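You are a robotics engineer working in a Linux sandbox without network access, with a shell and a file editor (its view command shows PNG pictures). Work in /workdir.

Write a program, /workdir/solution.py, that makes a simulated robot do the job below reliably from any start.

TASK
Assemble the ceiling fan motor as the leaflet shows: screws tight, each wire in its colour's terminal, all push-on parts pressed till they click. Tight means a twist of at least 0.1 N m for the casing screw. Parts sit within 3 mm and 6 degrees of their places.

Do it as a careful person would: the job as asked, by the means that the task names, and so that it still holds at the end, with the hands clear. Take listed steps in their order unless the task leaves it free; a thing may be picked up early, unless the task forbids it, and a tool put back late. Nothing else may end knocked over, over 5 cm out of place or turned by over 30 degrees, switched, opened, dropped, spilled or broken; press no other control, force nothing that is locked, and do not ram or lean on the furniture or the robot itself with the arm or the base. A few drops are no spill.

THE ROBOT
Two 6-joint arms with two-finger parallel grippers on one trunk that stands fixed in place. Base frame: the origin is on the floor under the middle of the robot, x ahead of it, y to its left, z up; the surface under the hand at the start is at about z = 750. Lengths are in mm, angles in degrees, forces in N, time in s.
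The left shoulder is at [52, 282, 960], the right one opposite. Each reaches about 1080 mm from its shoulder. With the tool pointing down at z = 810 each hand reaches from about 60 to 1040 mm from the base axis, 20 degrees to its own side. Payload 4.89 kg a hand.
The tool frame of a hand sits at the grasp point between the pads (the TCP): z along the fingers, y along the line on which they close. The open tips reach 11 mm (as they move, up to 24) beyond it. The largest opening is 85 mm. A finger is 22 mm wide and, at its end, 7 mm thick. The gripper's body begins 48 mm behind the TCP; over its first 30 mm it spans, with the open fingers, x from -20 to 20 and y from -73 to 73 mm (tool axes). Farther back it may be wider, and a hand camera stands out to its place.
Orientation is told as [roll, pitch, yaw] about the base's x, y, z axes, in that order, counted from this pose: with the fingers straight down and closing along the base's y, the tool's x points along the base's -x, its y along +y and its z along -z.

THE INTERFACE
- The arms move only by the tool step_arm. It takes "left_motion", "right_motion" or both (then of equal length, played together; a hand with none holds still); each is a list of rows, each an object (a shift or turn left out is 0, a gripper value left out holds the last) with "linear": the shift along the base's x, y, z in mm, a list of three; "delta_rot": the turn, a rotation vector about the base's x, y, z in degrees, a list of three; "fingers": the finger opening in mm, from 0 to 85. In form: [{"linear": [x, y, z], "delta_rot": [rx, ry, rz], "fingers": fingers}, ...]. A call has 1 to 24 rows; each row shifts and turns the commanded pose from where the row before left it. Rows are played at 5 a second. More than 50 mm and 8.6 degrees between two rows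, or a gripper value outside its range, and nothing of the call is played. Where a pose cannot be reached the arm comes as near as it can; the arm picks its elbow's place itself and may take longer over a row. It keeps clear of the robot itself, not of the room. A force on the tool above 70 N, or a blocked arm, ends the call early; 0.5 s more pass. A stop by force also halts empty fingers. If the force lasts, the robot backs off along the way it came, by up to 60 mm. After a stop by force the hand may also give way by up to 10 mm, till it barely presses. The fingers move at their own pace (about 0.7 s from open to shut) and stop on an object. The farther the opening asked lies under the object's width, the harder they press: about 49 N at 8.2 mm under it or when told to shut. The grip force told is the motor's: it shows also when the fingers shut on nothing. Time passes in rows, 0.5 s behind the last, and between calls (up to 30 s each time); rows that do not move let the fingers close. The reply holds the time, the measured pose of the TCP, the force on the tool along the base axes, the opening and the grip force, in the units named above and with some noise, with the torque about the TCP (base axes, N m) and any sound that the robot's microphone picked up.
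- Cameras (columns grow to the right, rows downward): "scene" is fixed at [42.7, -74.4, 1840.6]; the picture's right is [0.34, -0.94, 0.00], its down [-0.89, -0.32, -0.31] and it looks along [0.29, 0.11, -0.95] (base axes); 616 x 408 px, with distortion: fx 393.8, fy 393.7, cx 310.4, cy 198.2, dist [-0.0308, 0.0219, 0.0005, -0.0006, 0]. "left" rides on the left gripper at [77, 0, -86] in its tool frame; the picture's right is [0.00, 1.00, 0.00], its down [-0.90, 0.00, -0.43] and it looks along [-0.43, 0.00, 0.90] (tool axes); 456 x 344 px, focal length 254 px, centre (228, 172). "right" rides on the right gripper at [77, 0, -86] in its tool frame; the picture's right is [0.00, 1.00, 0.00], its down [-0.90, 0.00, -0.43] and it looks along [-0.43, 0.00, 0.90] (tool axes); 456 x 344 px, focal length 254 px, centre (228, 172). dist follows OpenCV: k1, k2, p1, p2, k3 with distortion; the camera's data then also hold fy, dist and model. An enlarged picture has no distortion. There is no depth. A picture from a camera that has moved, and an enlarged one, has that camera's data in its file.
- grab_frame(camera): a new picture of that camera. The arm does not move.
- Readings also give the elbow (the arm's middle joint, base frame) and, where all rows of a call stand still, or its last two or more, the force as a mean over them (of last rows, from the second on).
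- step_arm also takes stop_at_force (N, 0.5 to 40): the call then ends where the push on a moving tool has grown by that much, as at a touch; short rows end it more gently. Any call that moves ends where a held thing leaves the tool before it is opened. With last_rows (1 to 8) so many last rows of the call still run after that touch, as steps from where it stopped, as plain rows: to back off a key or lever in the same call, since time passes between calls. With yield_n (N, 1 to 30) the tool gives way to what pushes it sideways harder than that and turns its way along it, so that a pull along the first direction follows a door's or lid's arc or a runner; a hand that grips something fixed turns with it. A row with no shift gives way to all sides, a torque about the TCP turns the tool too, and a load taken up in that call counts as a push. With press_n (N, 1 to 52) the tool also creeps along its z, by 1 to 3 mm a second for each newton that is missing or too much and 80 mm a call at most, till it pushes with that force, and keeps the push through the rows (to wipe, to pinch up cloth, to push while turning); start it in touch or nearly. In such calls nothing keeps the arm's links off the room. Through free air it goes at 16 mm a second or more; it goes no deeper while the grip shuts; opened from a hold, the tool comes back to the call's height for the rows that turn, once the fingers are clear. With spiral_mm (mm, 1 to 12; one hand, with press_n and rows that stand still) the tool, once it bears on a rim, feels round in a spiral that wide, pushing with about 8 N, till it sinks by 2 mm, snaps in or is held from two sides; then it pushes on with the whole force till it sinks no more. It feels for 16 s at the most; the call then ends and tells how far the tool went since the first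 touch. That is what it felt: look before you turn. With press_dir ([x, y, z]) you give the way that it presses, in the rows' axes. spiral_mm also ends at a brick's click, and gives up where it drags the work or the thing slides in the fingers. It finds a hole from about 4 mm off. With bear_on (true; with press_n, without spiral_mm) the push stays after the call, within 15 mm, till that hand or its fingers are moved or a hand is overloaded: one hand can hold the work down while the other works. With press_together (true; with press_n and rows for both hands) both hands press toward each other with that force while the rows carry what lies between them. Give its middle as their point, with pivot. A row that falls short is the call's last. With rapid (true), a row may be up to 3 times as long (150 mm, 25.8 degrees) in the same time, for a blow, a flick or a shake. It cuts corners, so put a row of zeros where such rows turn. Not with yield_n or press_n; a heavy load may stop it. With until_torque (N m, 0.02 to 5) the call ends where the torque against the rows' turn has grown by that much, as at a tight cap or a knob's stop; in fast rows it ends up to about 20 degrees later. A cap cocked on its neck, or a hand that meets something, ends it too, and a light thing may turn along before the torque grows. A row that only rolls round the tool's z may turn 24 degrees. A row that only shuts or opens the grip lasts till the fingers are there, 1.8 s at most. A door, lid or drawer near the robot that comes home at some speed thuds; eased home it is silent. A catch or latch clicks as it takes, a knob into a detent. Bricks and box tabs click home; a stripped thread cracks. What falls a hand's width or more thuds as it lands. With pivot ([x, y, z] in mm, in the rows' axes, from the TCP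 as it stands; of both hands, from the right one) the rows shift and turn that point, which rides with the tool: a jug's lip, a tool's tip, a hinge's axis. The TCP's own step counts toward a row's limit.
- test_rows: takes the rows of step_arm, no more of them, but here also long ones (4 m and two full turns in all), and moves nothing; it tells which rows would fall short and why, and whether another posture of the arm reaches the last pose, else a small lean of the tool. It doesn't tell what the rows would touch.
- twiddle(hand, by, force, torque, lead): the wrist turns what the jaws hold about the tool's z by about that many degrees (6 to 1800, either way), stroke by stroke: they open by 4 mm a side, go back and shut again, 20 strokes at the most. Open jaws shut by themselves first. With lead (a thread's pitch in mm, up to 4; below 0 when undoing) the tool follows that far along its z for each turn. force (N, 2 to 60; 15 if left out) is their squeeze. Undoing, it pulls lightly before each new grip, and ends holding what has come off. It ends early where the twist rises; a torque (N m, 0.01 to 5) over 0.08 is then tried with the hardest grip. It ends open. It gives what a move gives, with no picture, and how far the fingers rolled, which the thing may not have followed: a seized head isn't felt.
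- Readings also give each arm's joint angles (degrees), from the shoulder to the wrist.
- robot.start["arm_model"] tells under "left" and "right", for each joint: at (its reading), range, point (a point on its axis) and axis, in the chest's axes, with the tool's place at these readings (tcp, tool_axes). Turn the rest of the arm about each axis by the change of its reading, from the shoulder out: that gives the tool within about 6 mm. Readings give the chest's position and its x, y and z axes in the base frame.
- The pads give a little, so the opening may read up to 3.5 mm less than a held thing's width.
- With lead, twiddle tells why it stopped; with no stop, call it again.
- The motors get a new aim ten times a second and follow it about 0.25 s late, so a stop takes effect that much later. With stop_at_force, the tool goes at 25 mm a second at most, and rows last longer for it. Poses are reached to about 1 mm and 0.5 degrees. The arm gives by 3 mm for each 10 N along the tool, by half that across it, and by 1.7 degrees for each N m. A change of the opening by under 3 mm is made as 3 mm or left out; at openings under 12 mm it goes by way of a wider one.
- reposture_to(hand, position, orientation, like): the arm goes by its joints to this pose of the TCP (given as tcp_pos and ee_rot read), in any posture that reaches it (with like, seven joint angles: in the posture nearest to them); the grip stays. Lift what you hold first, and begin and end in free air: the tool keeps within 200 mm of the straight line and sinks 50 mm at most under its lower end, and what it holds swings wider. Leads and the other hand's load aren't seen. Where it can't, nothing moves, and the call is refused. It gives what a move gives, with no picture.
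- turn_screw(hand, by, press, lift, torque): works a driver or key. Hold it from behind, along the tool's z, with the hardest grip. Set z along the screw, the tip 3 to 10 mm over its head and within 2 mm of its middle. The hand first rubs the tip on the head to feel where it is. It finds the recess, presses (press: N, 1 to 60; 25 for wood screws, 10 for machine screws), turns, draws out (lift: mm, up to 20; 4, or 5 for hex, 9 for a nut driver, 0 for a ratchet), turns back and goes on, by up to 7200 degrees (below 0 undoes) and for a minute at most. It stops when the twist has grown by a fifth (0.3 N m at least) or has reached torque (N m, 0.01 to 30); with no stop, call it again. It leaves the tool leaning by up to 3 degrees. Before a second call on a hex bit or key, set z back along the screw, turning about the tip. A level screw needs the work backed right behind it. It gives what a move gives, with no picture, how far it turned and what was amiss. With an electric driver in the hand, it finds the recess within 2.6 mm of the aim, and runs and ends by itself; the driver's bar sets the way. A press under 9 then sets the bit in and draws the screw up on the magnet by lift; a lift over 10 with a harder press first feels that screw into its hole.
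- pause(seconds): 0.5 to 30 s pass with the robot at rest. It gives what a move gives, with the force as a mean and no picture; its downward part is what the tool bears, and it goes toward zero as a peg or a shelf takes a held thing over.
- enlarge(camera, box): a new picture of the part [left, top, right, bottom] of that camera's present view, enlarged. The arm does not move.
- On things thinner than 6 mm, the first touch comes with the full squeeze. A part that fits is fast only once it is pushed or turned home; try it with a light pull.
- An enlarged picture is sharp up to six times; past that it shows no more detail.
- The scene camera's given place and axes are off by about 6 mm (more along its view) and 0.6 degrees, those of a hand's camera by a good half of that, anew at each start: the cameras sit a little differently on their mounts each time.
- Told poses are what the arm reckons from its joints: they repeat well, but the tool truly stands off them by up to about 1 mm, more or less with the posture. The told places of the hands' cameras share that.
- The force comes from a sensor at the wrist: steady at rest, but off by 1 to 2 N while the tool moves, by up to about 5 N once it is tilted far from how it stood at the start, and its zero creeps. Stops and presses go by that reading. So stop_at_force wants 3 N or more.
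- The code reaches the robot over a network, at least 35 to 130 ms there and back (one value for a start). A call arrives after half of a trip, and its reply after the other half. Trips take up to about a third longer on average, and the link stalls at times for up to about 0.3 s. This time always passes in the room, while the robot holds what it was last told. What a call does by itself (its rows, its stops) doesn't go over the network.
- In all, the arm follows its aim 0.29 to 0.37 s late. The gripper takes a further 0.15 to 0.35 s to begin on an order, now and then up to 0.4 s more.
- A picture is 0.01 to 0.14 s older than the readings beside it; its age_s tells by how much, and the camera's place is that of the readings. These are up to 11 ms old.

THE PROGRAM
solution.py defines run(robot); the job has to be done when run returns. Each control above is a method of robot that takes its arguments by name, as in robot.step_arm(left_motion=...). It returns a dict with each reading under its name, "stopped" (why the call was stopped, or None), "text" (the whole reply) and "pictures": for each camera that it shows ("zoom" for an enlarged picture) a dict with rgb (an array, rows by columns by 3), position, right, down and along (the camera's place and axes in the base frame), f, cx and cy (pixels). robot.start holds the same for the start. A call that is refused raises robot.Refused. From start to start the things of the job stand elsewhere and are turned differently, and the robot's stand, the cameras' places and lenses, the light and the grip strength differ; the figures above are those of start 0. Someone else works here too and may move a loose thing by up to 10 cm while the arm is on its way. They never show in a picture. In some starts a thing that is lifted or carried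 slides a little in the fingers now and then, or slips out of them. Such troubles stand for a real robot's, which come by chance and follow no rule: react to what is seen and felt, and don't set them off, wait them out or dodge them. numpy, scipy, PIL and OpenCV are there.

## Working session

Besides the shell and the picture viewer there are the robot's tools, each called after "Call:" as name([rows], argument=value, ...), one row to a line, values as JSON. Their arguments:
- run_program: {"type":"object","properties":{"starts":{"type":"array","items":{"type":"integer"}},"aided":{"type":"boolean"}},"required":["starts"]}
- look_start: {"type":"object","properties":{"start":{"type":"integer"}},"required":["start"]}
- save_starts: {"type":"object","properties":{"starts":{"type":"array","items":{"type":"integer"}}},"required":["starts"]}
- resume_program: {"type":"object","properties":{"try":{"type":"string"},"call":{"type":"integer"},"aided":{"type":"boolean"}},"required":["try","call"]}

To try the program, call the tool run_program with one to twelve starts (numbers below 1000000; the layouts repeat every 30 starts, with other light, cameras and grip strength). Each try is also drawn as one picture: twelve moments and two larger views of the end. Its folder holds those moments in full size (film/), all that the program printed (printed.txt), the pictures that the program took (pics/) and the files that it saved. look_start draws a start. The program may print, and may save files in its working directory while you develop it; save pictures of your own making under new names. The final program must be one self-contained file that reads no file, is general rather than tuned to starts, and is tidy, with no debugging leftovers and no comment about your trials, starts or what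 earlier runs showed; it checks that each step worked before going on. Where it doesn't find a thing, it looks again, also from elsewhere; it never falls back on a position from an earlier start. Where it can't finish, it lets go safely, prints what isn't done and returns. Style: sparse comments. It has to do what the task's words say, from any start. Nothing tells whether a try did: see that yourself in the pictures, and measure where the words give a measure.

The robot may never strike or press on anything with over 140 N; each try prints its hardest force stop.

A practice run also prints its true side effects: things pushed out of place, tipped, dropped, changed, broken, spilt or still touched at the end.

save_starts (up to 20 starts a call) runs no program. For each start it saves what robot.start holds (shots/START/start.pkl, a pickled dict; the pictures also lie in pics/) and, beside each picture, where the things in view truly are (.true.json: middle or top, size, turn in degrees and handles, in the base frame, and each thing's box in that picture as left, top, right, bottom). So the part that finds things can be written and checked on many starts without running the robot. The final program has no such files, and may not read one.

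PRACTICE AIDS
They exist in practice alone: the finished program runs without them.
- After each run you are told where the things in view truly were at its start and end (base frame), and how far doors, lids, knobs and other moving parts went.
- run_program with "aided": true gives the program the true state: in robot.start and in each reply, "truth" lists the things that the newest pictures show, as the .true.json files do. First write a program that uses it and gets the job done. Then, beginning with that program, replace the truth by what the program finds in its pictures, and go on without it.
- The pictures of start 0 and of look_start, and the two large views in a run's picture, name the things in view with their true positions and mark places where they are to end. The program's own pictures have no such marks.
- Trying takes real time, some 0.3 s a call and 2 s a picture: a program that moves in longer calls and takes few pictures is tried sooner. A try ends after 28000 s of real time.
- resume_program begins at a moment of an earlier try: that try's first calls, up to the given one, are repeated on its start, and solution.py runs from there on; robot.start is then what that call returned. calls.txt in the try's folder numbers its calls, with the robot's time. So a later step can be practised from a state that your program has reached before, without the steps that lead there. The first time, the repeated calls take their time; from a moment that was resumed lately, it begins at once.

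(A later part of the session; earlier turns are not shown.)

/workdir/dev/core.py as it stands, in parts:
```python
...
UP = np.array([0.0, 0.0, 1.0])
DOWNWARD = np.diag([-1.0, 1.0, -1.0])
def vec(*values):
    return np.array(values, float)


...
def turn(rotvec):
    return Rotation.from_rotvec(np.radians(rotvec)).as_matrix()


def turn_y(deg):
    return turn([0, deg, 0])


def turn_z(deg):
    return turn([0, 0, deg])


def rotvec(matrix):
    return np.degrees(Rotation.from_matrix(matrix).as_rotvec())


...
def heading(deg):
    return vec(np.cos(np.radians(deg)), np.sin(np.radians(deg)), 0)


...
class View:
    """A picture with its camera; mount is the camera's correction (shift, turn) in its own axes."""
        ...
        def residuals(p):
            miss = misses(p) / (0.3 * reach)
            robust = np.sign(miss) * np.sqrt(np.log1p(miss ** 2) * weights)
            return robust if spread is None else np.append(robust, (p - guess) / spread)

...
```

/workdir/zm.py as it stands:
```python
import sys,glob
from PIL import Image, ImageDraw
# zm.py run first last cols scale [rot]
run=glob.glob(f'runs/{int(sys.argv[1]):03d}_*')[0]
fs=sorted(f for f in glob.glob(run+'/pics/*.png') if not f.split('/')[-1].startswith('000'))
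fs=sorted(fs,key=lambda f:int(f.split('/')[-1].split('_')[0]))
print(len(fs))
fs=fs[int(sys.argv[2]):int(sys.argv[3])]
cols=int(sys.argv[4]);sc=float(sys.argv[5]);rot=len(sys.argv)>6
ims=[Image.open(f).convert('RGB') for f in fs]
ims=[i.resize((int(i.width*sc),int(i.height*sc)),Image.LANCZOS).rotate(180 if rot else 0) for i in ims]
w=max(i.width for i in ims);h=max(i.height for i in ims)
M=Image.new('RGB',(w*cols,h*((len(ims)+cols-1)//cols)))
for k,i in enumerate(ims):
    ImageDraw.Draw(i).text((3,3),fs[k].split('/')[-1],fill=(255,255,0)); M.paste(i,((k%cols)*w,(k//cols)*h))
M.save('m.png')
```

View /workdir/m.png

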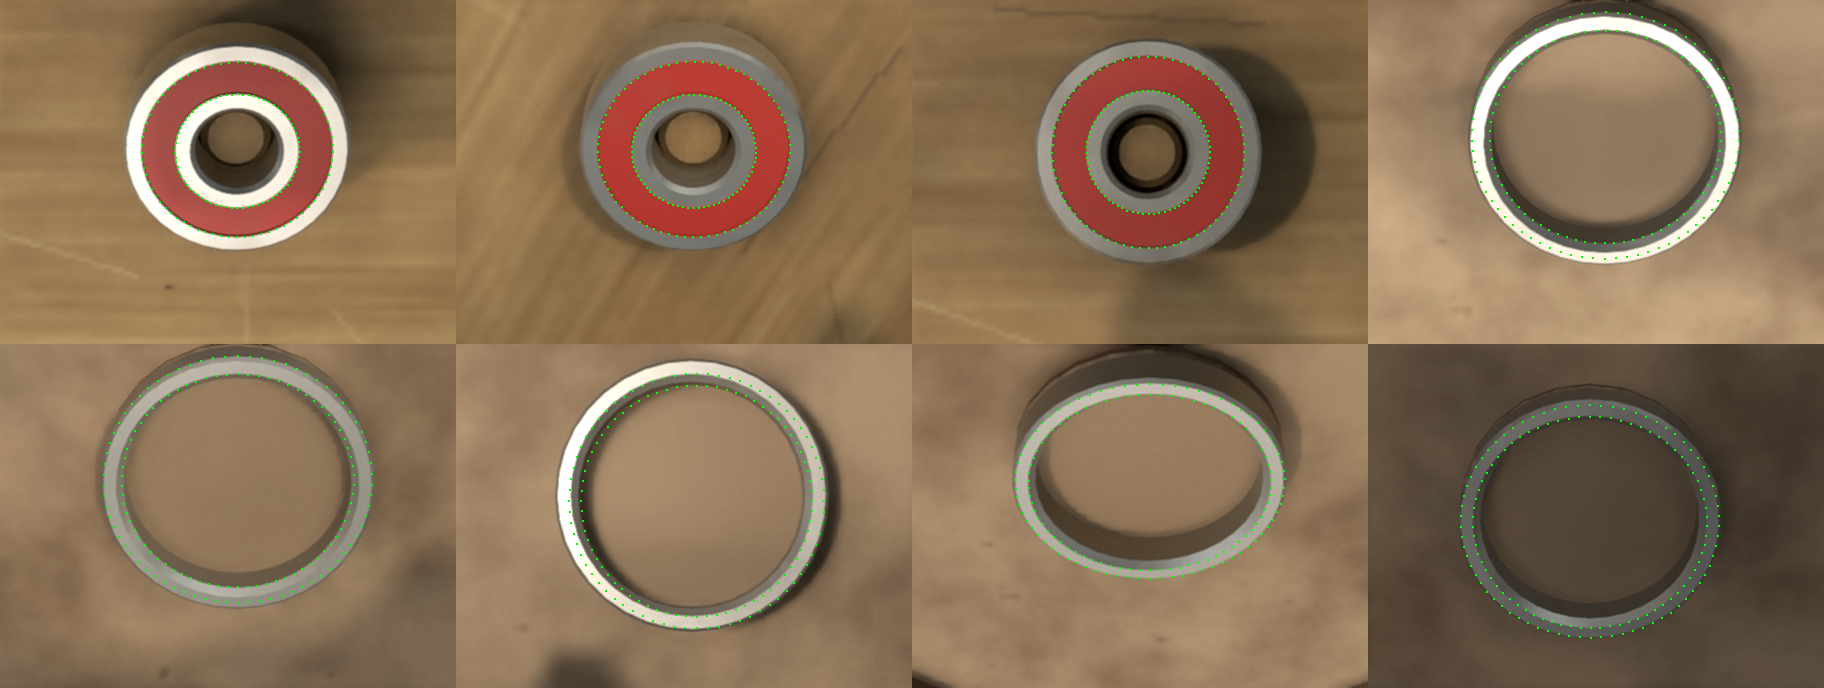

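```bash
cd /workdir; cat > dev/arm.py <<'E'


CAMERA_AT = vec(77, 0, -86)
CAMERA_LEAN = 25.55
CAMERA_AXES = np.array([[0, 1, 0], turn_y(-CAMERA_LEAN) @ [-1, 0, 0], turn_y(-CAMERA_LEAN) @ [0, 0, 1]]).T


def tool(yaw=0.0, lean=0.0):
    """Tool axes; with lean > 0 the fingers point forward (along yaw) and the camera's side is low."""
    return turn_z(yaw) @ turn_y(-lean) @ DOWNWARD


def tip_reach(opening):
    """How far the finger tips reach beyond the TCP."""
    return float(np.interp(opening, [0, 10, 22, 32, 42, 60, 72, 85], [24.1, 24.4, 24.1, 23.4, 22.4, 19.1, 15.8, 11]))


class Arm:
    def __init__(self, link, side):
        self.link, self.side = link, side
        self.mount = np.zeros(6)
        self.resync()

    def reading(self, name):
        return self.link.reply[f"{self.side}_{name}"]

    @property
    def pos(self):
        return np.array(self.reading("tcp_pos"), float)

    @property
    def axes(self):
        return Rotation.from_euler("xyz", self.reading("ee_rot"), degrees=True).as_matrix() @ DOWNWARD

    @property
    def force(self):
        return np.array(self.reading("force"), float)

    @property
    def opening(self):
        return float(self.reading("opening"))

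    def resync(self):
        self.aim, self.aim_axes = self.pos, self.axes

    def play(self, rows, **options):
        reply = self.link.call("step_arm", **{f"{self.side}_motion": rows}, **options)
        for row in rows:
            self.aim = self.aim + row.get("linear", np.zeros(3))
            self.aim_axes = turn(row.get("delta_rot", np.zeros(3))) @ self.aim_axes
        adrift = np.linalg.norm(self.aim - self.pos) > 1.5 or np.linalg.norm(rotvec(self.aim_axes @ self.axes.T)) > 1
        if adrift:
            self.resync()
        elif options or reply["stopped"]:
            along = self.axes[:, 2]
            self.aim = self.aim + along * ((self.pos - self.aim) @ along)
        return reply

    def rows_to(self, pos, axes, pace=45.0, start=None):
        pos0, axes0 = start or (self.aim, self.aim_axes)
        shift, spin = pos - pos0, rotvec(axes @ axes0.T)
        count = int(max(1, np.ceil(np.linalg.norm(shift) / pace), np.ceil(np.linalg.norm(spin) / 8.2)))
        return [{"linear": (shift / count).tolist(), "delta_rot": (spin / count).tolist()} for _ in range(count)]

    def move(self, pos, axes=None, pace=45.0, fingers=None, **options):
        rows = self.rows_to(np.asarray(pos, float), self.aim_axes if axes is None else axes, pace)
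        if fingers is not None:
            rows[0]["fingers"] = float(fingers)
        for i in range(0, len(rows), 24):
            if self.play(rows[i:i + 24], **options)["stopped"]:
                return False
        return True

    def grip(self, opening):
        self.play([{"fingers": float(opening)}, {}])

    def touch(self, shift, force=5.0, pace=2.0):
        """Moves by shift until something is felt; tells whether it was."""
        return not self.move(self.aim + shift, pace=pace, stop_at_force=force)

    def press(self, force, rows=6, **options):
        return self.play([{}] * rows, press_n=force, **options)

    def picture(self):
        return View(self.link.robot.grab_frame(camera=self.side)["pictures"][self.side], self.mount)

    def close_up(self, point, height):
        """An enlarged picture that covers height (mm) around the point."""
        local = CAMERA_AXES.T @ (self.axes.T @ (point - self.pos) - CAMERA_AT)
        local = turn(self.mount[3:]).T @ (local - self.mount[:3])
        half = np.clip(127 * height / np.linalg.norm(local) * (np.linalg.norm(local) / local[2]) ** 1.5, 24, 171)
        half = vec(half * 456 / 344, half)
        middle = np.clip(vec(228, 172) + 253.5 * local[:2] / local[2], half, vec(456, 344) - half)
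        box = [float(v) for v in (*(middle - half), *(middle + half))]
        return View(self.link.robot.enlarge(camera=self.side, box=box)["pictures"]["zoom"], self.mount)


class Link:
    """The robot and its latest reply."""

    def __init__(self, robot):
        self.robot, self.reply = robot, robot.start

    def call(self, name, **arguments):
        self.reply = getattr(self.robot, name)(**arguments)
        return self.reply
E
cat > dev/dbg.py <<'E'


def show(a, tag=''):
    r=a.link.reply; h=a.side
    extra=[l[:330] for l in r['text'].split('\n') if not l.startswith(('left_','right_','left joints','right joints','chest','t:'))]
    print(f"{tag:12s} t{r['t']} p{r[h+'_tcp_pos']} r{r[h+'_ee_rot']} F{r[h+'_force']} T{r[h+'_ft_torque']} op{r[h+'_opening']} g{r[h+'_gripper_force']}",*[e for e in extra if 'changed by as much' not in e], 'TOUCH' if 'changed by as much' in r['text'] else '')
def truth(robot,*names,cam='scene'):
    r=robot.grab_frame(camera=cam)
    for t in r.get('truth',[]):
        if any(n in t['name'] for n in names): print('   TRUE',t['name'],t['centre'],t['yaw'],t['tilt'],t['foot_top_z'])
def look(a,pt,dist,az=0,tilt=25.55):
    R=tool(az,tilt-CAMERA_LEAN)
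    a.move(np.array(pt)-dist*(R@CAMERA_AXES[:,2])-R@CAMERA_AT,R); a.play([{}])
E
cat > dev/e3.py <<'E'
def run(robot):
    k=Link(robot); L=Arm(k,'left'); R=Arm(k,'right')
    C=vec(464,110,0)
    R.move([400,-350,1050])
    L.move(C+[0,0,830],tool(),fingers=0); L.grip(0)
    L.move(C+[0,0,803]); L.touch(-20*UP); show(L,'seat floor')
    L.move(C+[0,0,850])
    P=vec(314,455,780)
    L.move(P+70*UP,fingers=50)
    L.move(P+(23.4-6)*UP,pace=20); L.grip(0); show(L,'grip')
    L.move(P+70*UP); show(L,'lift')
    L.move(C+[0,0,850]); L.close_up(L.pos-18*UP,50)
    L.move(C+[0,0,805],pace=15); show(L,'above')
    L.touch(-15*UP,pace=1); show(L,'touch')
    for f in (10,20,30,40,50):
        L.press(f); show(L,f'press{f}'); 
    print(k.reply.keys())
    L.press(2); show(L,'unload')
    L.grip(45); show(L,'open')
    L.move(C+[0,0,830],fingers=None); L.grip(0); truth(robot,'red-')
    L.move(C+[0,0,808]); L.touch(-15*UP,pace=1); show(L,'touch')
    for f in (15,30,45,52):
        L.press(f); show(L,f'press{f}'); 
    L.move(L.pos+40*UP); show(L,'up');L.move(C+[0,0,850],fingers=85); L.close_up(C+[0,0,778],50)
    L.move([400,450,1000])
    P=vec(524,-105,783)
    G=vec(0,-68,0)
    R.move(P+G+90*UP,tool(),fingers=35)
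    R.move(P+G+(24.4-11)*UP,pace=20); R.grip(0); show(R,'grip rotor')
    R.move(P+G+80*UP,pace=20); show(R,'lift'); truth(robot,'rotor','red-')
    R.move(C+G+[0,0,863]); show(R,'over');truth(robot,'rotor'); R.picture()
    R.move(C+G+[0,0,825],pace=15)
    R.touch(-25*UP,pace=1); show(R,'touch');truth(robot,'rotor')
    for f in (10,20):
        R.press(f); show(R,f'press{f}'); 
    R.press(2); show(R,'unload')
    R.grip(22); show(R,'open')
    R.move(C+G+[0,0,900]);truth(robot,'rotor')
    look(R,C+[0,0,780],250,0,45); R.close_up(C+[0,0,780],180)
    P=vec(339,-105,889)
    R.move(P+90*UP,tool(),fingers=45)
    R.move(P+(24.4-45)*UP,pace=20); R.grip(0); show(R,'grip stator')
    R.move(P+50*UP,pace=20); show(R,'lift');truth(robot,'stator')
    R.move(C+[0,0,939]); show(R,'over'); R.picture()
    look(L,C+[0,0,850],260,-90,70); L.close_up(C+[0,0,860],120)
    R.move(C+[0,0,895],pace=15)
    R.touch(-40*UP,pace=1); show(R,'touch');truth(robot,'stator')
    for f in (10,20,30,40,50):
        R.press(f); show(R,f'press{f}'); 
    R.press(2); show(R,'unload')
    R.grip(40); show(R,'open')
    R.move(C+[0,0,960]);truth(robot,'stator','rotor','red-')
    L.close_up(C+[0,0,830],150)
E
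cat dev/core.py dev/arm.py dev/dbg.py dev/e3.py > solution.py
```

```text
(no output)
```

Call:
run_program(starts=[0], aided=true)

```text
start 0: the program ran to its end; ended at 123 s after 78 calls; force stops 0; side effects: none; picture: runs/007_start0/film.png
truly, at the start (base frame, mm): fan rotor middle [524.0, -105.0, 773.0], turned -90.0 degrees; wound stator middle [339.0, -105.0, 828.0], turned -177.0 degrees; brass spacer middle [264.0, 418.0, 770.0], turned 114.0 degrees; upper fan casing middle [512.0, 459.0, 784.0], turned 163.0 degrees; stop collar middle [314.0, 260.0, 775.0], turned -90.0 degrees; red-sealed bearing middle [314.0, 455.0, 775.0], turned -90.0 degrees; blue-sealed bearing middle [314.0, 385.0, 775.0], turned -90.0 degrees; casing screw middle [489.0, 263.0, 766.0], turned -8.0 degrees; nylon terminal holder middle [280.0, 50.0, 771.0], turned -142.0 degrees; running capacitor middle [295.0, -254.0, 775.0], turned -116.0 degrees; red wire tail middle [474.0, -220.0, 798.0], turned -90.0 degrees; black wire tail middle [429.0, -220.0, 798.0], turned -90.0 degrees; rubber shaft cap middle [601.0, -279.0, 770.0], turned 44.0 degrees; fan leaflet middle [788.0, 123.0, 883.0], turned -80.0 degrees; lower fan casing middle [464.0, 110.0, 777.0], turned -90.0 degrees; fan job board middle [444.0, 110.0, 763.0], turned -90.0 degrees
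truly, at the end (base frame, mm): fan rotor middle [464.0, 110.0, 785.0], turned -90.0 degrees; wound stator middle [464.0, 108.0, 827.0], turned -168.0 degrees; brass spacer middle [264.0, 418.0, 770.0], turned 114.0 degrees; upper fan casing middle [512.0, 459.0, 784.0], turned 163.0 degrees; stop collar middle [314.0, 260.0, 775.0], turned -90.0 degrees; red-sealed bearing middle [314.0, 455.0, 775.0], turned -90.0 degrees; blue-sealed bearing middle [314.0, 385.0, 775.0], turned -90.0 degrees; casing screw middle [489.0, 262.0, 766.0], turned -60.0 degrees; nylon terminal holder middle [280.0, 50.0, 771.0], turned -142.0 degrees; running capacitor middle [294.0, -256.0, 776.0], turned -115.0 degrees; red wire tail middle [474.0, -220.0, 798.0], turned -90.0 degrees; blue wire tail middle [384.0, -220.0, 798.0], turned -90.0 degrees; black wire tail middle [429.0, -220.0, 798.0], turned -90.0 degrees; rubber shaft cap middle [601.0, -279.0, 770.0], turned 44.0 degrees; lower fan casing middle [464.0, 110.0, 777.0], turned -90.0 degrees; fan job board middle [444.0, 110.0, 763.0], turned -90.0 degrees
, 780.0]
over         t68.6 p[464.0, 41.4, 862.2] r[-0.2, -0.1, 0.0] F[0.0, -0.1, -5.0] T[-0.32, 0.0, -0.01] op12.4 g49.4 
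   TRUE fan rotor [464.0, 109.0, 837.0] -90.0 1 [824.0, 850.0]
touch        t75.5 p[463.9, 41.8, 808.6] r[0.3, 0.0, -0.1] F[0.1, 0.0, -3.3] T[-0.13, 0.0, 0.02] op12.4 g48.6 TOUCH
   TRUE fan rotor [464.0, 110.0, 785.0] -90.0 0 [774.0, 796.0]
press10      t77.4 p[463.8, 41.9, 808.1] r[0.4, -0.1, 0.0] F[-1.1, -1.0, 5.8] T[-0.18, 0.23, 0.0] op12.4 g49.4 
press20      t79.3 p[463.9, 41.9, 808.1] r[0.4, -0.2, 0.0] F[-3.4, -2.7, 15.6] T[-0.19, -0.15, 0.0] op12.4 g48.7 
unload       t81.2 p[463.7, 41.7, 808.5] r[0.3, -0.1, 0.0] F[-0.5, -0.1, -3.9] T[-0.09, -0.11, 0.03] op12.4 g48.6 
open         t82.7 p[463.8, 41.9, 807.8] r[0.3, -0.1, 0.0] F[-0.4, 0.1, -0.1] T[-0.01, -0.05, 0.02] op22.0 g0.0 
   TRUE fan rotor [464.0, 110.0, 785.0] -90.0 0 [774.0, 795.0]
grip stator  t92.1 p[339.6, -105.5, 869.1] r[-0.1, -0.2, 0.2] F[0.0, 1.8, 0.2] T[0.0, -0.09, 0.08] op16.1 g49.0 
lift         t93.6 p[339.8, -106.2, 939.3] r[-0.3, -0.1, 0.3] F[-0.4, 0.4, -11.9] T[-0.05, -0.1, -0.01] op16.1 g48.5 
   TRUE wound stator [339.0, -106.0, 899.0] -177.0 0 [838.0, 960.0]
over         t95.7 p[463.5, 109.0, 938.5] r[-0.3, -0.1, 0.3] F[-0.1, 0.0, -11.1] T[-0.01, 0.0, -0.01] op16.1 g48.8 
touch        t108.5 p[464.2, 109.1, 867.9] r[-0.2, -0.1, 0.3] F[-0.2, 0.0, -8.2] T[-0.02, -0.01, 0.02] op16.1 g48.5 TOUCH
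   TRUE wound stator [464.0, 109.0, 828.0] -177.0 0 [767.0, 889.0]
press10      t110.4 p[464.2, 109.1, 867.9] r[-0.2, -0.2, 0.3] F[0.3, 0.1, -0.3] T[0.0, -0.02, 0.0] op16.1 g48.7 
press20      t112.3 p[464.5, 109.3, 867.9] r[-0.3, -0.1, 0.3] F[-0.5, -1.0, 8.7] T[-0.07, 0.07, 0.01] op16.1 g49.0 
press30      t114.2 p[464.6, 109.4, 867.9] r[-0.2, -0.4, 0.3] F[-0.5, -2.5, 18.7] T[-0.06, 0.06, 0.02] op16.1 g48.9 
press40      t116.1 p[465.6, 109.8, 867.9] r[-0.2, -0.5, 0.3] F[-2.1, -3.1, 27.7] T[-0.21, 0.03, 0.0] op16.1 g48.5 
press50      t118.0 p[466.2, 110.0, 861.2] r[-0.2, -0.7, 0.3] F[-1.6, -3.2, 34.2] T[-0.27, -0.03, 0.0] op15.5 g48.9 
unload       t119.8 p[463.8, 108.9, 861.4] r[-0.2, -0.1, 0.3] F[-0.2, 0.6, -10.9] T[-0.04, -0.05, 0.01] op15.5 g48.6 
open         t121.3 p[464.0, 109.0, 861.9] r[-0.2, -0.2, 0.3] F[0.3, -0.1, -0.1] T[0.01, 0.03, -0.01] op40.3 g0.1 
   TRUE fan rotor [464.0, 110.0, 785.0] -90.0 0 [774.0, 795.0]
   TRUE wound stator [464.0, 108.0, 827.0] -168.0 0 [767.0, 888.0]
   TRUE red-sealed bearing [314.0, 455.0, 775.0] -90.0 0 [770.0, 780.0]
```

```bash
cd /workdir; cut -c1-330 runs/007*/printed.txt | head -32;  python3 zm.py 7 0 24 5 0.7
```

```text
seat floor   t9.6 p[463.7, 110.0, 791.2] r[0.0, -0.1, 0.1] F[0.0, -0.2, 1.2] T[0.02, -0.01, -0.01] op0.0 g39.3 TOUCH
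grip         t16.3 p[313.5, 454.5, 814.9] r[0.0, -0.1, 0.0] F[0.4, -0.4, 0.1] T[0.07, 0.07, 0.0] op0.0 g37.5 
lift         t17.2 p[313.7, 454.7, 850.1] r[0.0, -0.1, 0.0] F[0.3, -0.2, 0.0] T[0.05, 0.04, 0.0] op0.0 g37.5 
above        t21.0 p[464.4, 109.8, 805.1] r[0.0, -0.1, 0.0] F[0.0, -0.3, 0.3] T[0.05, 0.0, 0.01] op0.0 g37.4 
touch        t24.9 p[464.3, 109.6, 791.2] r[0.0, -0.1, 0.0] F[0.5, -0.4, 0.6] T[0.06, 0.05, 0.01] op0.0 g39.1 TOUCH
press10      t26.7 p[464.3, 109.6, 791.1] r[0.0, -0.1, 0.0] F[-1.2, 0.6, 7.9] T[0.09, 0.11, 0.01] op0.0 g38.9 
press20      t28.6 p[464.3, 109.5, 791.0] r[0.0, -0.1, 0.0] F[-4.3, 2.6, 21.1] T[0.1, 0.2, 0.0] op0.0 g38.7 
press30      t30.5 p[464.4, 109.5, 791.0] r[0.0, -0.1, 0.0] F[-6.2, 3.4, 28.8] T[0.14, 0.24, 0.0] op0.0 g39.3 
press40      t32.4 p[464.4, 109.5, 790.9] r[0.0, -0.2, 0.0] F[-8.5, 4.9, 39.4] T[0.15, 0.31, 0.03] op0.0 g38.6 
press50      t34.2 p[464.5, 109.4, 790.9] r[0.0, -0.2, 0.0] F[-10.7, 6.1, 49.8] T[0.17, 0.37, 0.04] op0.0 g39.0 
dict_keys(['stopped', 'text', 't', 'left_tcp_pos', 'left_ee_rot', 'left_force', 'left_mean force', 'left_ft_torque', 'left_opening', 'left_gripper_force', 'left_joint angles', 'left_elbow', 'right_tcp_pos', 'right_ee_rot', 'right_force', 'right_mean force', 'right_ft_torque', 'right_opening', 'right_gripper_force', 'right_joint 
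unload       t36.1 p[464.5, 109.5, 791.1] r[0.0, -0.1, 0.0] F[0.0, 0.1, 2.8] T[0.03, 0.09, 0.01] op0.0 g38.2 
open         t38.6 p[464.5, 109.8, 792.9] r[-0.1, -0.2, 0.0] F[-1.0, -0.4, 5.5] T[0.08, 0.04, 0.0] op44.3 g0.2 
   TRUE red-sealed bearing [314.0, 455.0, 775.0] -90.0 0 [770.0, 780.0]
touch        t46.6 p[464.1, 110.0, 792.8] r[-0.1, -0.2, 0.1] F[0.0, -0.1, -0.2] T[0.01, 0.01, 0.01] op0.0 g36.4 
press15      t48.5 p[464.2, 109.8, 790.8] r[-0.1, -0.2, 0.0] F[-3.8, 2.2, 16.2] T[0.04, 0.11, -0.01] op0.0 g38.5 
press30      t50.4 p[464.2, 109.7, 790.8] r[-0.1, -0.2, 0.0] F[-6.9, 3.9, 29.0] T[0.08, 0.2, 0.01] op0.0 g38.7 
press45      t52.2 p[464.2, 109.7, 790.7] r[-0.1, -0.2, 0.0] F[-10.2, 5.7, 44.6] T[0.13, 0.29, 0.01] op0.0 g38.6 
press52      t54.1 p[464.3, 109.7, 790.7] r[-0.1, -0.2, 0.0] F[-11.7, 6.8, 52.1] T[0.14, 0.37, 0.01] op0.0 g39.0 
up           t55.0 p[464.5, 109.7, 811.2] r[-0.1, -0.2, 0.1] F[-0.1, -0.3, -0.5] T[0.04, -0.02, -0.01] op0.0 g37.0 
grip rotor   t64.3 p[524.1, -172.7, 795.8] r[-0.2, 0.0, 0.0] F[0.4, -0.6, 0.8] T[-0.02, 0.26, 0.06] op12.4 g47.7 
lift         t66.0 p[523.8, -173.0, 862.0] r[-0.3, 0.0, 0.0] F[-0.3, 0.0, -5.6] T[-0.34, -0.03, -0.01] op12.4 g48.3 
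   TRUE fan rotor [524.0, -105.0, 837.0] -90.0 1 [824.0, 849.0]
   TRUE red-sealed bearing [314.0, 455.0, 775.0] -90.0 0 [770.0, 780.0]
over         t68.6 p[464.0, 41.4, 862.2] r[-0.2, -0.1, 0.0] F[0.0, -0.1, -5.0] T[-0.32, 0.0, -0.01] op12.4 g49.4 
   TRUE fan rotor [464.0, 109.0, 837.0] -90.0 1 [824.0, 850.0]
touch        t75.5 p[463.9, 41.8, 808.6] r[0.3, 0.0, -0.1] F[0.1, 0.0, -3.3] T[-0.13, 0.0, 0.02] op12.4 g48.6 TOUCH
   TRUE fan rotor [464.0, 110.0, 785.0] -90.0 0 [774.0, 796.0]
press10      t77.4 p[463.8, 41.9, 808.1] r[0.4, -0.1, 0.0] F[-1.1, -1.0, 5.8] T[-0.18, 0.23, 0.0] op12.4 g49.4 
press20      t79.3 p[463.9, 41.9, 808.1] r[0.4, -0.2, 0.0] F[-3.4, -2.7, 15.6] T[-0.19, -0.15, 0.0] op12.4 g48.7 
unload       t81.2 p[463.7, 41.7, 808.5] r[0.3, -0.1, 0.0] F[-0.5, -0.1, -3.9] T[-0.09, -0.11, 0.03] op12.4 g48.6 
open         t82.7 p[463.8, 41.9, 807.8] r[0.3, -0.1, 0.0] F[-0.4, 0.1, -0.1] T[-0.01, -0.05, 0.02] op22.0 g0.0 
15
```

View /workdir/m.png

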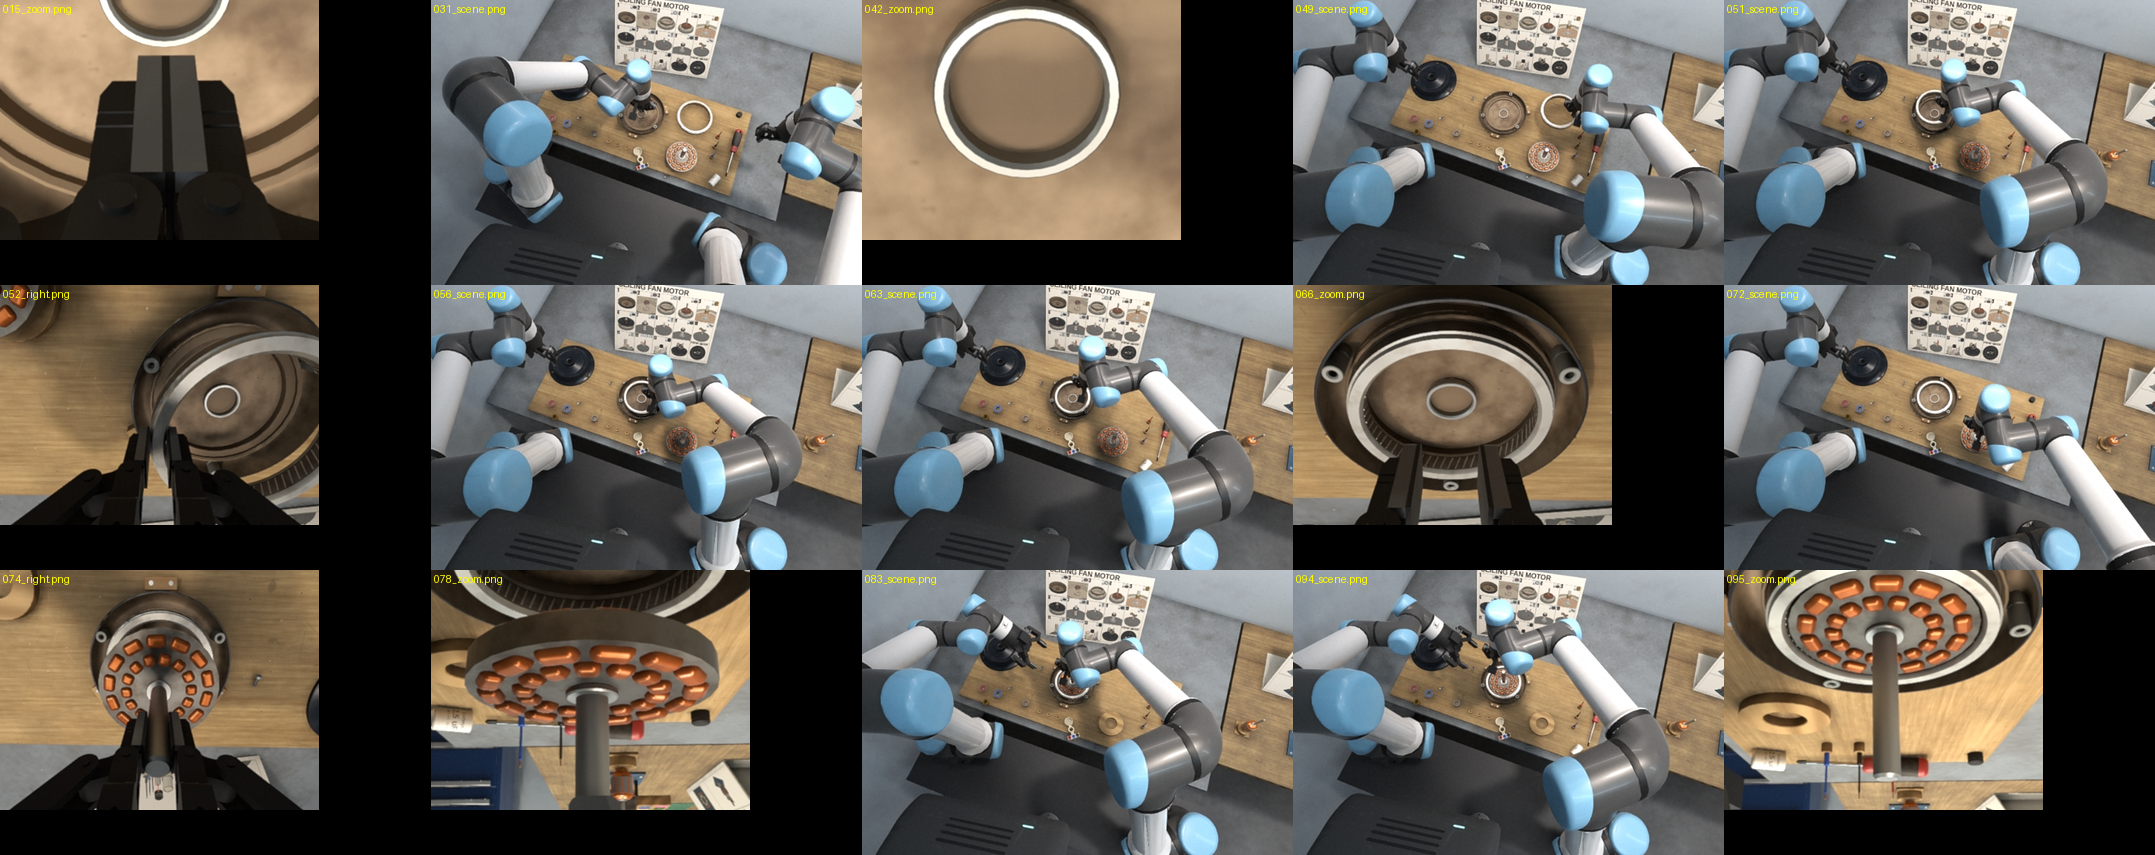

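```bash
cd /workdir; cat > dev/e4.py <<'E'
def run(robot):
    k=Link(robot); L=Arm(k,'left'); R=Arm(k,'right')
    R.move([400,-520,1050]); L.move([450,300,950])
    def test(a,p,ax):
        rows=[{'linear':(p+[0,0,100]-a.aim).tolist(),'delta_rot':rotvec(ax@a.aim_axes.T).tolist()},{'linear':[0,0,-100]}]
        return robot.test_rows(**{a.side+'_motion':rows})
    for p in ([314,455,797],[400,300,797],[200,300,780],[1100,300,780]):
        print(test(L,vec(*p),tool()))
    for yaw in (0,90,-90):
        print('yaw',yaw)
        for x in (180,220,260,300,340):
            print(x,' '.join('%5s'%('ok' if 'short' not in test(L,vec(x,y,775),tool(yaw))['text'] else '-') for y in (-400,-200,0,100,200,280,360,440,520,600)))
E
cat dev/core.py dev/arm.py dev/dbg.py dev/e4.py > solution.py
```

```text
(no output)
```

Call:
run_program(starts=[0])

```text
start 0: the program ran to its end; ended at 12 s after 156 calls; force stops 0; side effects: none; picture: runs/008_start0/film.png
truly, at the start (base frame, mm): fan rotor middle [524.0, -105.0, 773.0], turned -90.0 degrees; wound stator middle [339.0, -105.0, 828.0], turned -177.0 degrees; brass spacer middle [264.0, 418.0, 770.0], turned 114.0 degrees; upper fan casing middle [512.0, 459.0, 784.0], turned 163.0 degrees; stop collar middle [314.0, 260.0, 775.0], turned -90.0 degrees; red-sealed bearing middle [314.0, 455.0, 775.0], turned -90.0 degrees; blue-sealed bearing middle [314.0, 385.0, 775.0], turned -90.0 degrees; casing screw middle [489.0, 263.0, 766.0], turned -8.0 degrees; nylon terminal holder middle [280.0, 50.0, 771.0], turned -142.0 degrees; running capacitor middle [295.0, -254.0, 775.0], turned -116.0 degrees; red wire tail middle [474.0, -220.0, 798.0], turned -90.0 degrees; black wire tail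 middle [429.0, -220.0, 798.0], turned -90.0 degrees; rubber shaft cap middle [601.0, -279.0, 770.0], turned 44.0 degrees; fan leaflet middle [788.0, 123.0, 883.0], turned -80.0 degrees; lower fan casing middle [464.0, 110.0, 777.0], turned -90.0 degrees; fan job board middle [444.0, 110.0, 763.0], turned -90.0 degrees
truly, at the end (base frame, mm): fan rotor middle [524.0, -105.0, 773.0], turned -90.0 degrees; wound stator middle [339.0, -105.0, 828.0], turned -177.0 degrees; brass spacer middle [264.0, 418.0, 770.0], turned 114.0 degrees; upper fan casing middle [512.0, 459.0, 784.0], turned 163.0 degrees; stop collar middle [314.0, 260.0, 775.0], turned -90.0 degrees; red-sealed bearing middle [314.0, 455.0, 775.0], turned -90.0 degrees; blue-sealed bearing middle [314.0, 385.0, 775.0], turned -90.0 degrees; casing screw middle [489.0, 263.0, 766.0], turned -8.0 degrees; nylon terminal holder middle [280.0, 50.0, 771.0], turned -142.0 degrees; running capacitor middle [295.0, -254.0, 775.0], turned -116.0 degrees; red wire tail middle [474.0, -220.0, 798.0], turned -90.0 degrees; blue wire tail middle [384.0, -220.0, 798.0], turned -90.0 degrees; black wire tail middle [429.0, -220.0, 798.0], turned -90.0 degrees; rubber shaft cap middle [601.0, -279.0, 770.0], turned 44.0 degrees; lower fan casing middle [464.0, 110.0, 777.0], turned -90.0 degrees; fan job board middle [444.0, 110.0, 763.0], turned -90.0 degrees
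ll short: row 2 (row 2: the arm would meet the robot's body; short by 17.0 mm and 0.0 degrees; no clear posture reaches the last pose from here; it does with the tool turned by [-15.0, 0.0, 0.0] degrees about the base axes)", 'left hand would fall short': "row 2 (row 2: the arm would meet the robot's body; short by 17.0 mm and 0.0 degrees; no clear posture reaches the last pose from here; it does with the tool turned by [-15.0, 0.0, 0.0] degrees about the base axes)", 'pictures': {}}
{'stopped': None, 'text': 'every row is in reach', 'every row is in reach': '', 'pictures': {}}
{'stopped': None, 'text': "left hand would fall short: row 1, 2 (row 1: the arm would meet the robot's body; short by 47.0 mm and 0.0 degrees; no clear posture reaches the last pose from here; it does with the tool turned by [15.0, 0.0, 0.0] degrees about the base axes)", 'left hand would fall short': "row 1, 2 (row 1: the arm would meet the robot's body; short by 47.0 mm and 0.0 degrees; no clear posture reaches the last pose from here; it does with the tool turned by [15.0, 0.0, 0.0] degrees about the base axes)", 'pictures': {}}
{'stopped': None, 'text': 'left hand would fall short: row 1, 2 (row 1: joint 3 at its end (1 is at the shoulder); short by 140.0 mm and 0.0 degrees; no clear posture reaches the last pose from here)', 'left hand would fall short': 'row 1, 2 (row 1: joint 3 at its end (1 is at the shoulder); short by 140.0 mm and 0.0 degrees; no clear posture reaches the last pose from here)', 'pictures': {}}
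yaw 0
180     -     -    ok    ok     -     -     -     -     -     -
220     -     -    ok    ok    ok     -     -     -     -     -
260     -    ok    ok    ok    ok     -     -     -     -     -
300     -    ok    ok    ok    ok    ok     -     -     -    ok
340    ok    ok    ok    ok    ok    ok    ok    ok    ok    ok
yaw 90
180     -     -     -     -     -     -     -     -     -     -
220     -     -     -     -     -     -     -     -     -     -
260     -    ok    ok    ok    ok     -     -     -     -     -
300     -    ok    ok    ok    ok    ok     -     -     -    ok
340    ok    ok    ok    ok    ok    ok    ok    ok    ok    ok
yaw -90
180     -     -     -     -     -     -     -     -     -     -
220     -     -     -     -     -     -     -     -     -     -
260     -    ok    ok    ok    ok     -     -     -     -     -
300     -    ok    ok    ok    ok    ok     -     -     -    ok
340    ok    ok    ok    ok    ok    ok    ok    ok    ok    ok
```

```bash
cd /workdir; cut -c1-900 runs/008*/printed.txt | head -4
```

```text
{'stopped': None, 'text': "left hand would fall short: row 2 (row 2: the arm would meet the robot's body; short by 17.0 mm and 0.0 degrees; no clear posture reaches the last pose from here; it does with the tool turned by [-15.0, 0.0, 0.0] degrees about the base axes)", 'left hand would fall short': "row 2 (row 2: the arm would meet the robot's body; short by 17.0 mm and 0.0 degrees; no clear posture reaches the last pose from here; it does with the tool turned by [-15.0, 0.0, 0.0] degrees about the base axes)", 'pictures': {}}
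{'stopped': None, 'text': 'every row is in reach', 'every row is in reach': '', 'pictures': {}}
{'stopped': None, 'text': "left hand would fall short: row 1, 2 (row 1: the arm would meet the robot's body; short by 47.0 mm and 0.0 degrees; no clear posture reaches the last pose from here; it does with the tool turned by [15.0, 0.0, 0.0] degrees about the base axes)", 'left hand would fall short': "row 1, 2 (row 1: the arm would meet the robot's body; short by 47.0 mm and 0.0 degrees; no clear posture reaches the last pose from here; it does with the tool turned by [15.0, 0.0, 0.0] degrees about the base axes)", 'pictures': {}}
{'stopped': None, 'text': 'left hand would fall short: row 1, 2 (row 1: joint 3 at its end (1 is at the shoulder); short by 140.0 mm and 0.0 degrees; no clear posture reaches the last pose from here)', 'left hand would fall short': 'row 1, 2 (row 1: joint 3 at its end (1 is at the shoulder); short by 140.0 mm and 0.0 degrees; no clear posture reaches the last pose from here)', 'pictures': {}}
```

```bash
cd /workdir
cat > dev/e5.py <<'E'
def run(robot):
    k=Link(robot); L=Arm(k,'left'); R=Arm(k,'right')
    C=vec(464.2,110,0)
    LP,RP=vec(520,430,1150),vec(520,-430,1150)
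    def presses(a,fs):
        for f in fs:
            a.press(f); show(a,f'press{f}')
        a.press(2); show(a,'unload')
    L.move(LP)
    P=vec(314,455,780)
    R.move([450,0,950]); R.move(P+70*UP,fingers=50)
    R.move(P+(23.4-6)*UP,pace=20); R.grip(0); show(R,'grip')
    R.move(P+70*UP); show(R,'lift')
    R.move(C+[0,0,850]); R.close_up(R.pos-18*UP,50)
    R.move(C+[0,0,805],pace=15)
    R.touch(-15*UP,pace=1); show(R,'touch')
    presses(R,(10,20,30))
    R.grip(45)
    R.move(C+[0,0,830]); R.grip(0); truth(robot,'red-')
    R.move(C+[0,0,808]); R.touch(-15*UP,pace=1); show(R,'touch')
    presses(R,(15,30,45,52))
    R.move(C+[0,0,850],fingers=85); R.close_up(C+[0,0,778],50)
    P=vec(524,-105,783)
    G=vec(0,-68,0)
    R.move(P+G+90*UP,tool(),fingers=35)
    R.move(P+G+(24.4-11)*UP,pace=20); R.grip(0)
    R.move(P+G+80*UP,pace=20)
    R.move(C+G+[0,0,863])
    R.move(C+G+[0,0,820],pace=15)
    R.touch(-25*UP,pace=1); show(R,'rotor touch')
    R.grip(22)
    R.move(C+G+[0,0,830]);R.grip(0); R.touch(-25*UP,pace=1); show(R,'rotor top')
    presses(R,(30,52))
    R.move(C+G+[0,0,950]);truth(robot,'rotor','red-')
    P=vec(339,-105,889)
    R.move(P+90*UP,tool(),fingers=45)
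    R.move(P+(24.4-45)*UP,pace=20); R.grip(0)
    R.move(P+50*UP,pace=20)
    R.move(C+[0,0,939])
    R.move(C+[0,0,895],pace=15)
    R.touch(-40*UP,pace=1); show(R,'stator touch');truth(robot,'stator')
    presses(R,(15,30))
    R.grip(40)
    R.move(C+[0,0,930]);truth(robot,'stator'); R.grip(0); R.touch(-25*UP,pace=1); show(R,'shaft top')
    presses(R,(30,52))
    R.move(C+[0,0,960],fingers=60);truth(robot,'stator')
    P=vec(264,418,779)
    R.move(P+180*UP); R.move(P+50*UP,fingers=40)
    R.move(P+(24.1-7)*UP,pace=20); R.grip(0); show(R,'grip spacer')
    R.move(P+160*UP); R.move(C+[0,0,939]); R.close_up(R.pos-25*UP,70)
    R.touch(-90*UP,pace=2); show(R,'spacer down'); truth(robot,'spacer')
    R.grip(35); show(R,'open'); R.move(C+[0,0,960],fingers=None); truth(robot,'spacer')
    R.grip(85);look(R,C+[0,0,830],230,0,50); R.close_up(C+[0,0,830],130)
    R.move(RP,tool())
    P=vec(512,459,805)
    L.move(P+60*UP,tool(13),fingers=65)
    L.move(P+(22.4-8)*UP,pace=20); L.grip(0); show(L,'grip casing')
    L.move(P+160*UP); show(L,'lift'); L.move(C+[0,0,965],tool()); truth(robot,'upper'); L.picture()
    L.move(C+[0,0,920]);
    L.touch(-90*UP,pace=2); show(L,'casing down'); truth(robot,'upper')
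    presses(L,(15,30))
    L.grip(60); L.move(C+[0,0,960]); truth(robot,'upper','spacer','stator'); L.grip(85)
    look(L,C+[0,0,830],260,0,50); L.close_up(C+[0,0,830],180)
    for az in (0,120,240):
        H=C+87*heading(az)+[0,0,796]
        look(L,H,250,0,0); L.close_up(H,40)
    L.move(LP,tool())
    P=vec(314,385,781)
    R.move([450,0,1000]); R.move(P+200*UP,fingers=50)
    R.move(P+(23.1-6)*UP,pace=30); R.grip(0); show(R,'grip blue')
    R.move(P+160*UP); R.move(C+[0,0,939]); R.close_up(R.pos-25*UP,70)
    R.touch(-100*UP,pace=2); show(R,'blue down'); truth(robot,'blue-')
    presses(R,(10,20,30))
    R.grip(45); R.move(R.pos+12*UP); R.grip(19); R.touch(-20*UP,pace=1); show(R,'blue top')
    presses(R,(15,30,45,52))
    R.move(C+[0,0,960]); truth(robot,'upper','spacer','stator','blue-'); R.grip(85)
    look(R,C+[0,0,850],230,0,50); R.close_up(C+[0,0,850],100)
E
cat dev/core.py dev/arm.py dev/dbg.py dev/e5.py > solution.py
```

```text
(no output)
```

Call:
run_program(starts=[0], aided=true)

```text
start 0: the program ran to its end; ended at 212 s after 140 calls; force stops 0; side effects: none; picture: runs/009_start0/film.png
truly, at the start (base frame, mm): fan rotor middle [524.0, -105.0, 773.0], turned -90.0 degrees; wound stator middle [339.0, -105.0, 828.0], turned -177.0 degrees; brass spacer middle [264.0, 418.0, 770.0], turned 114.0 degrees; upper fan casing middle [512.0, 459.0, 784.0], turned 163.0 degrees; stop collar middle [314.0, 260.0, 775.0], turned -90.0 degrees; red-sealed bearing middle [314.0, 455.0, 775.0], turned -90.0 degrees; blue-sealed bearing middle [314.0, 385.0, 775.0], turned -90.0 degrees; casing screw middle [489.0, 263.0, 766.0], turned -8.0 degrees; nylon terminal holder middle [280.0, 50.0, 771.0], turned -142.0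 degrees; running capacitor middle [295.0, -254.0, 775.0], turned -116.0 degrees; red wire tail middle [474.0, -220.0, 798.0], turned -90.0 degrees; black wire tail middle [429.0, -220.0, 798.0], turned -90.0 degrees; rubber shaft cap middle [601.0, -279.0, 770.0], turned 44.0 degrees; fan leaflet middle [788.0, 123.0, 883.0], turned -80.0 degrees; lower fan casing middle [464.0, 110.0, 777.0], turned -90.0 degrees; fan job board middle [444.0, 110.0, 763.0], turned -90.0 degrees
truly, at the end (base frame, mm): wound stator middle [463.0, 109.0, 834.0], turned -169.0 degrees; upper fan casing middle [465.0, 108.0, 827.0], turned 150.0 degrees; stop collar middle [314.0, 260.0, 775.0], turned -90.0 degrees; blue-sealed bearing middle [462.0, 117.0, 888.0], turned -14.0 degrees; casing screw middle [489.0, 263.0, 766.0], turned -8.0 degrees; nylon terminal holder middle [280.0, 50.0, 771.0], turned -142.0 degrees; running capacitor middle [295.0, -254.0, 775.0], turned -117.0 degrees; rubber shaft cap middle [601.0, -279.0, 770.0], turned 44.0 degrees; lower fan casing middle [464.0, 113.0, 783.0], turned -90.0 degrees; fan job board middle [444.0, 110.0, 763.0], turned -90.0 degrees; fan leaflet middle [788.0, 123.0, 883.0], turned -80.0 degrees; red screwdriver middle [429.0, -295.0, 777.0], turned 180.0 degrees
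464.3, 109.5, 863.7] r[-0.4, -0.2, 0.0] F[-0.9, -0.5, -2.5] T[-0.13, -0.08, 0.01] op42.8 g48.7 TOUCH
   TRUE upper fan casing [465.0, 109.0, 828.0] 150.0 4 [796.0, 860.0]
press15      t146.8 p[464.4, 109.2, 862.8] r[-0.2, -0.2, 0.0] F[-1.8, -1.9, 10.5] T[-0.15, 0.01, 0.04] op42.8 g48.8 
press30      t148.7 p[465.0, 108.5, 862.1] r[-0.2, -0.3, 0.0] F[-5.1, 0.0, 25.3] T[0.0, 0.01, 0.02] op42.8 g48.1 
unload       t150.6 p[463.9, 110.2, 863.0] r[-0.4, -0.1, -0.1] F[-1.8, -1.2, -1.9] T[-0.19, -0.14, -0.03] op42.8 g48.8 
   TRUE wound stator [463.0, 110.0, 834.0] -171.0 3 [768.0, 899.0]
   TRUE brass spacer [508.0, 61.0, 809.0] -71.0 20 [796.0, 821.0]
   TRUE upper fan casing [465.0, 110.0, 827.0] 150.0 4 [795.0, 860.0]
grip blue    t177.5 p[313.7, 384.8, 797.8] r[0.0, 0.3, 0.0] F[-0.7, -0.3, 0.3] T[0.03, -0.12, 0.0] op34.7 g48.6 
blue down    t184.2 p[464.5, 110.0, 921.8] r[0.0, 0.3, 0.0] F[-1.1, 0.1, 0.4] T[0.0, -0.13, 0.0] op34.7 g48.6 TOUCH
   TRUE blue-sealed bearing [465.0, 110.0, 900.0] -90.0 0 [894.0, 905.0]
press10      t186.1 p[465.0, 110.3, 921.4] r[0.0, 0.3, 0.0] F[-2.1, -1.5, 10.6] T[-0.05, 0.0, 0.0] op34.7 g49.2 
press20      t188.0 p[465.4, 109.4, 916.4] r[-0.1, 0.2, 0.0] F[-0.8, -2.4, 11.4] T[-0.16, 0.02, 0.01] op35.3 g48.8 
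press30      t189.9 p[465.9, 109.5, 912.7] r[-0.2, -0.2, 0.1] F[-0.6, -4.9, 26.3] T[-0.33, -0.03, 0.08] op34.7 g48.8 
unload       t191.8 p[464.8, 108.9, 912.2] r[-0.1, 0.2, 0.0] F[0.3, -0.8, 0.4] T[-0.07, -0.15, 0.01] op34.7 g49.5 
blue top     t197.1 p[465.5, 108.9, 929.8] r[0.1, 0.1, 0.0] F[-0.5, -1.3, 1.2] T[0.04, -0.06, -0.02] op19.2 g2.1 TOUCH
press15      t199.0 p[465.9, 109.9, 929.3] r[0.4, 0.0, 0.0] F[-1.0, -1.9, 14.8] T[0.07, 0.04, -0.01] op20.1 g2.9 
press30      t200.9 p[466.8, 110.5, 928.6] r[0.9, -0.1, -0.1] F[-2.1, -2.0, 30.9] T[0.16, 0.13, -0.06] op20.8 g6.3 
press45      t202.8 p[466.9, 110.6, 926.3] r[0.5, 0.0, -0.1] F[-1.7, -2.9, 44.7] T[-0.12, 0.2, -0.03] op21.7 g19.2 
press52      t204.7 p[467.4, 111.1, 925.7] r[0.6, -0.1, -0.1] F[-1.6, -2.3, 50.3] T[-0.17, 0.23, -0.02] op22.3 g21.8 
unload       t205.9 p[465.2, 109.8, 922.6] r[0.1, 0.3, -0.1] F[-0.7, 0.0, -0.1] T[0.04, -0.09, 0.0] op16.7 g0.6 stopped in row 4 (right hand): the held thing left the tool; the commanded pose is now the measured one 
   TRUE wound stator [463.0, 109.0, 834.0] -169.0 4 [767.0, 901.0]
   TRUE upper fan casing [465.0, 108.0, 827.0] 150.0 4 [795.0, 859.0]
   TRUE blue-sealed bearing [462.0, 117.0, 888.0] -14.0 77 [862.0, 913.0]
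```

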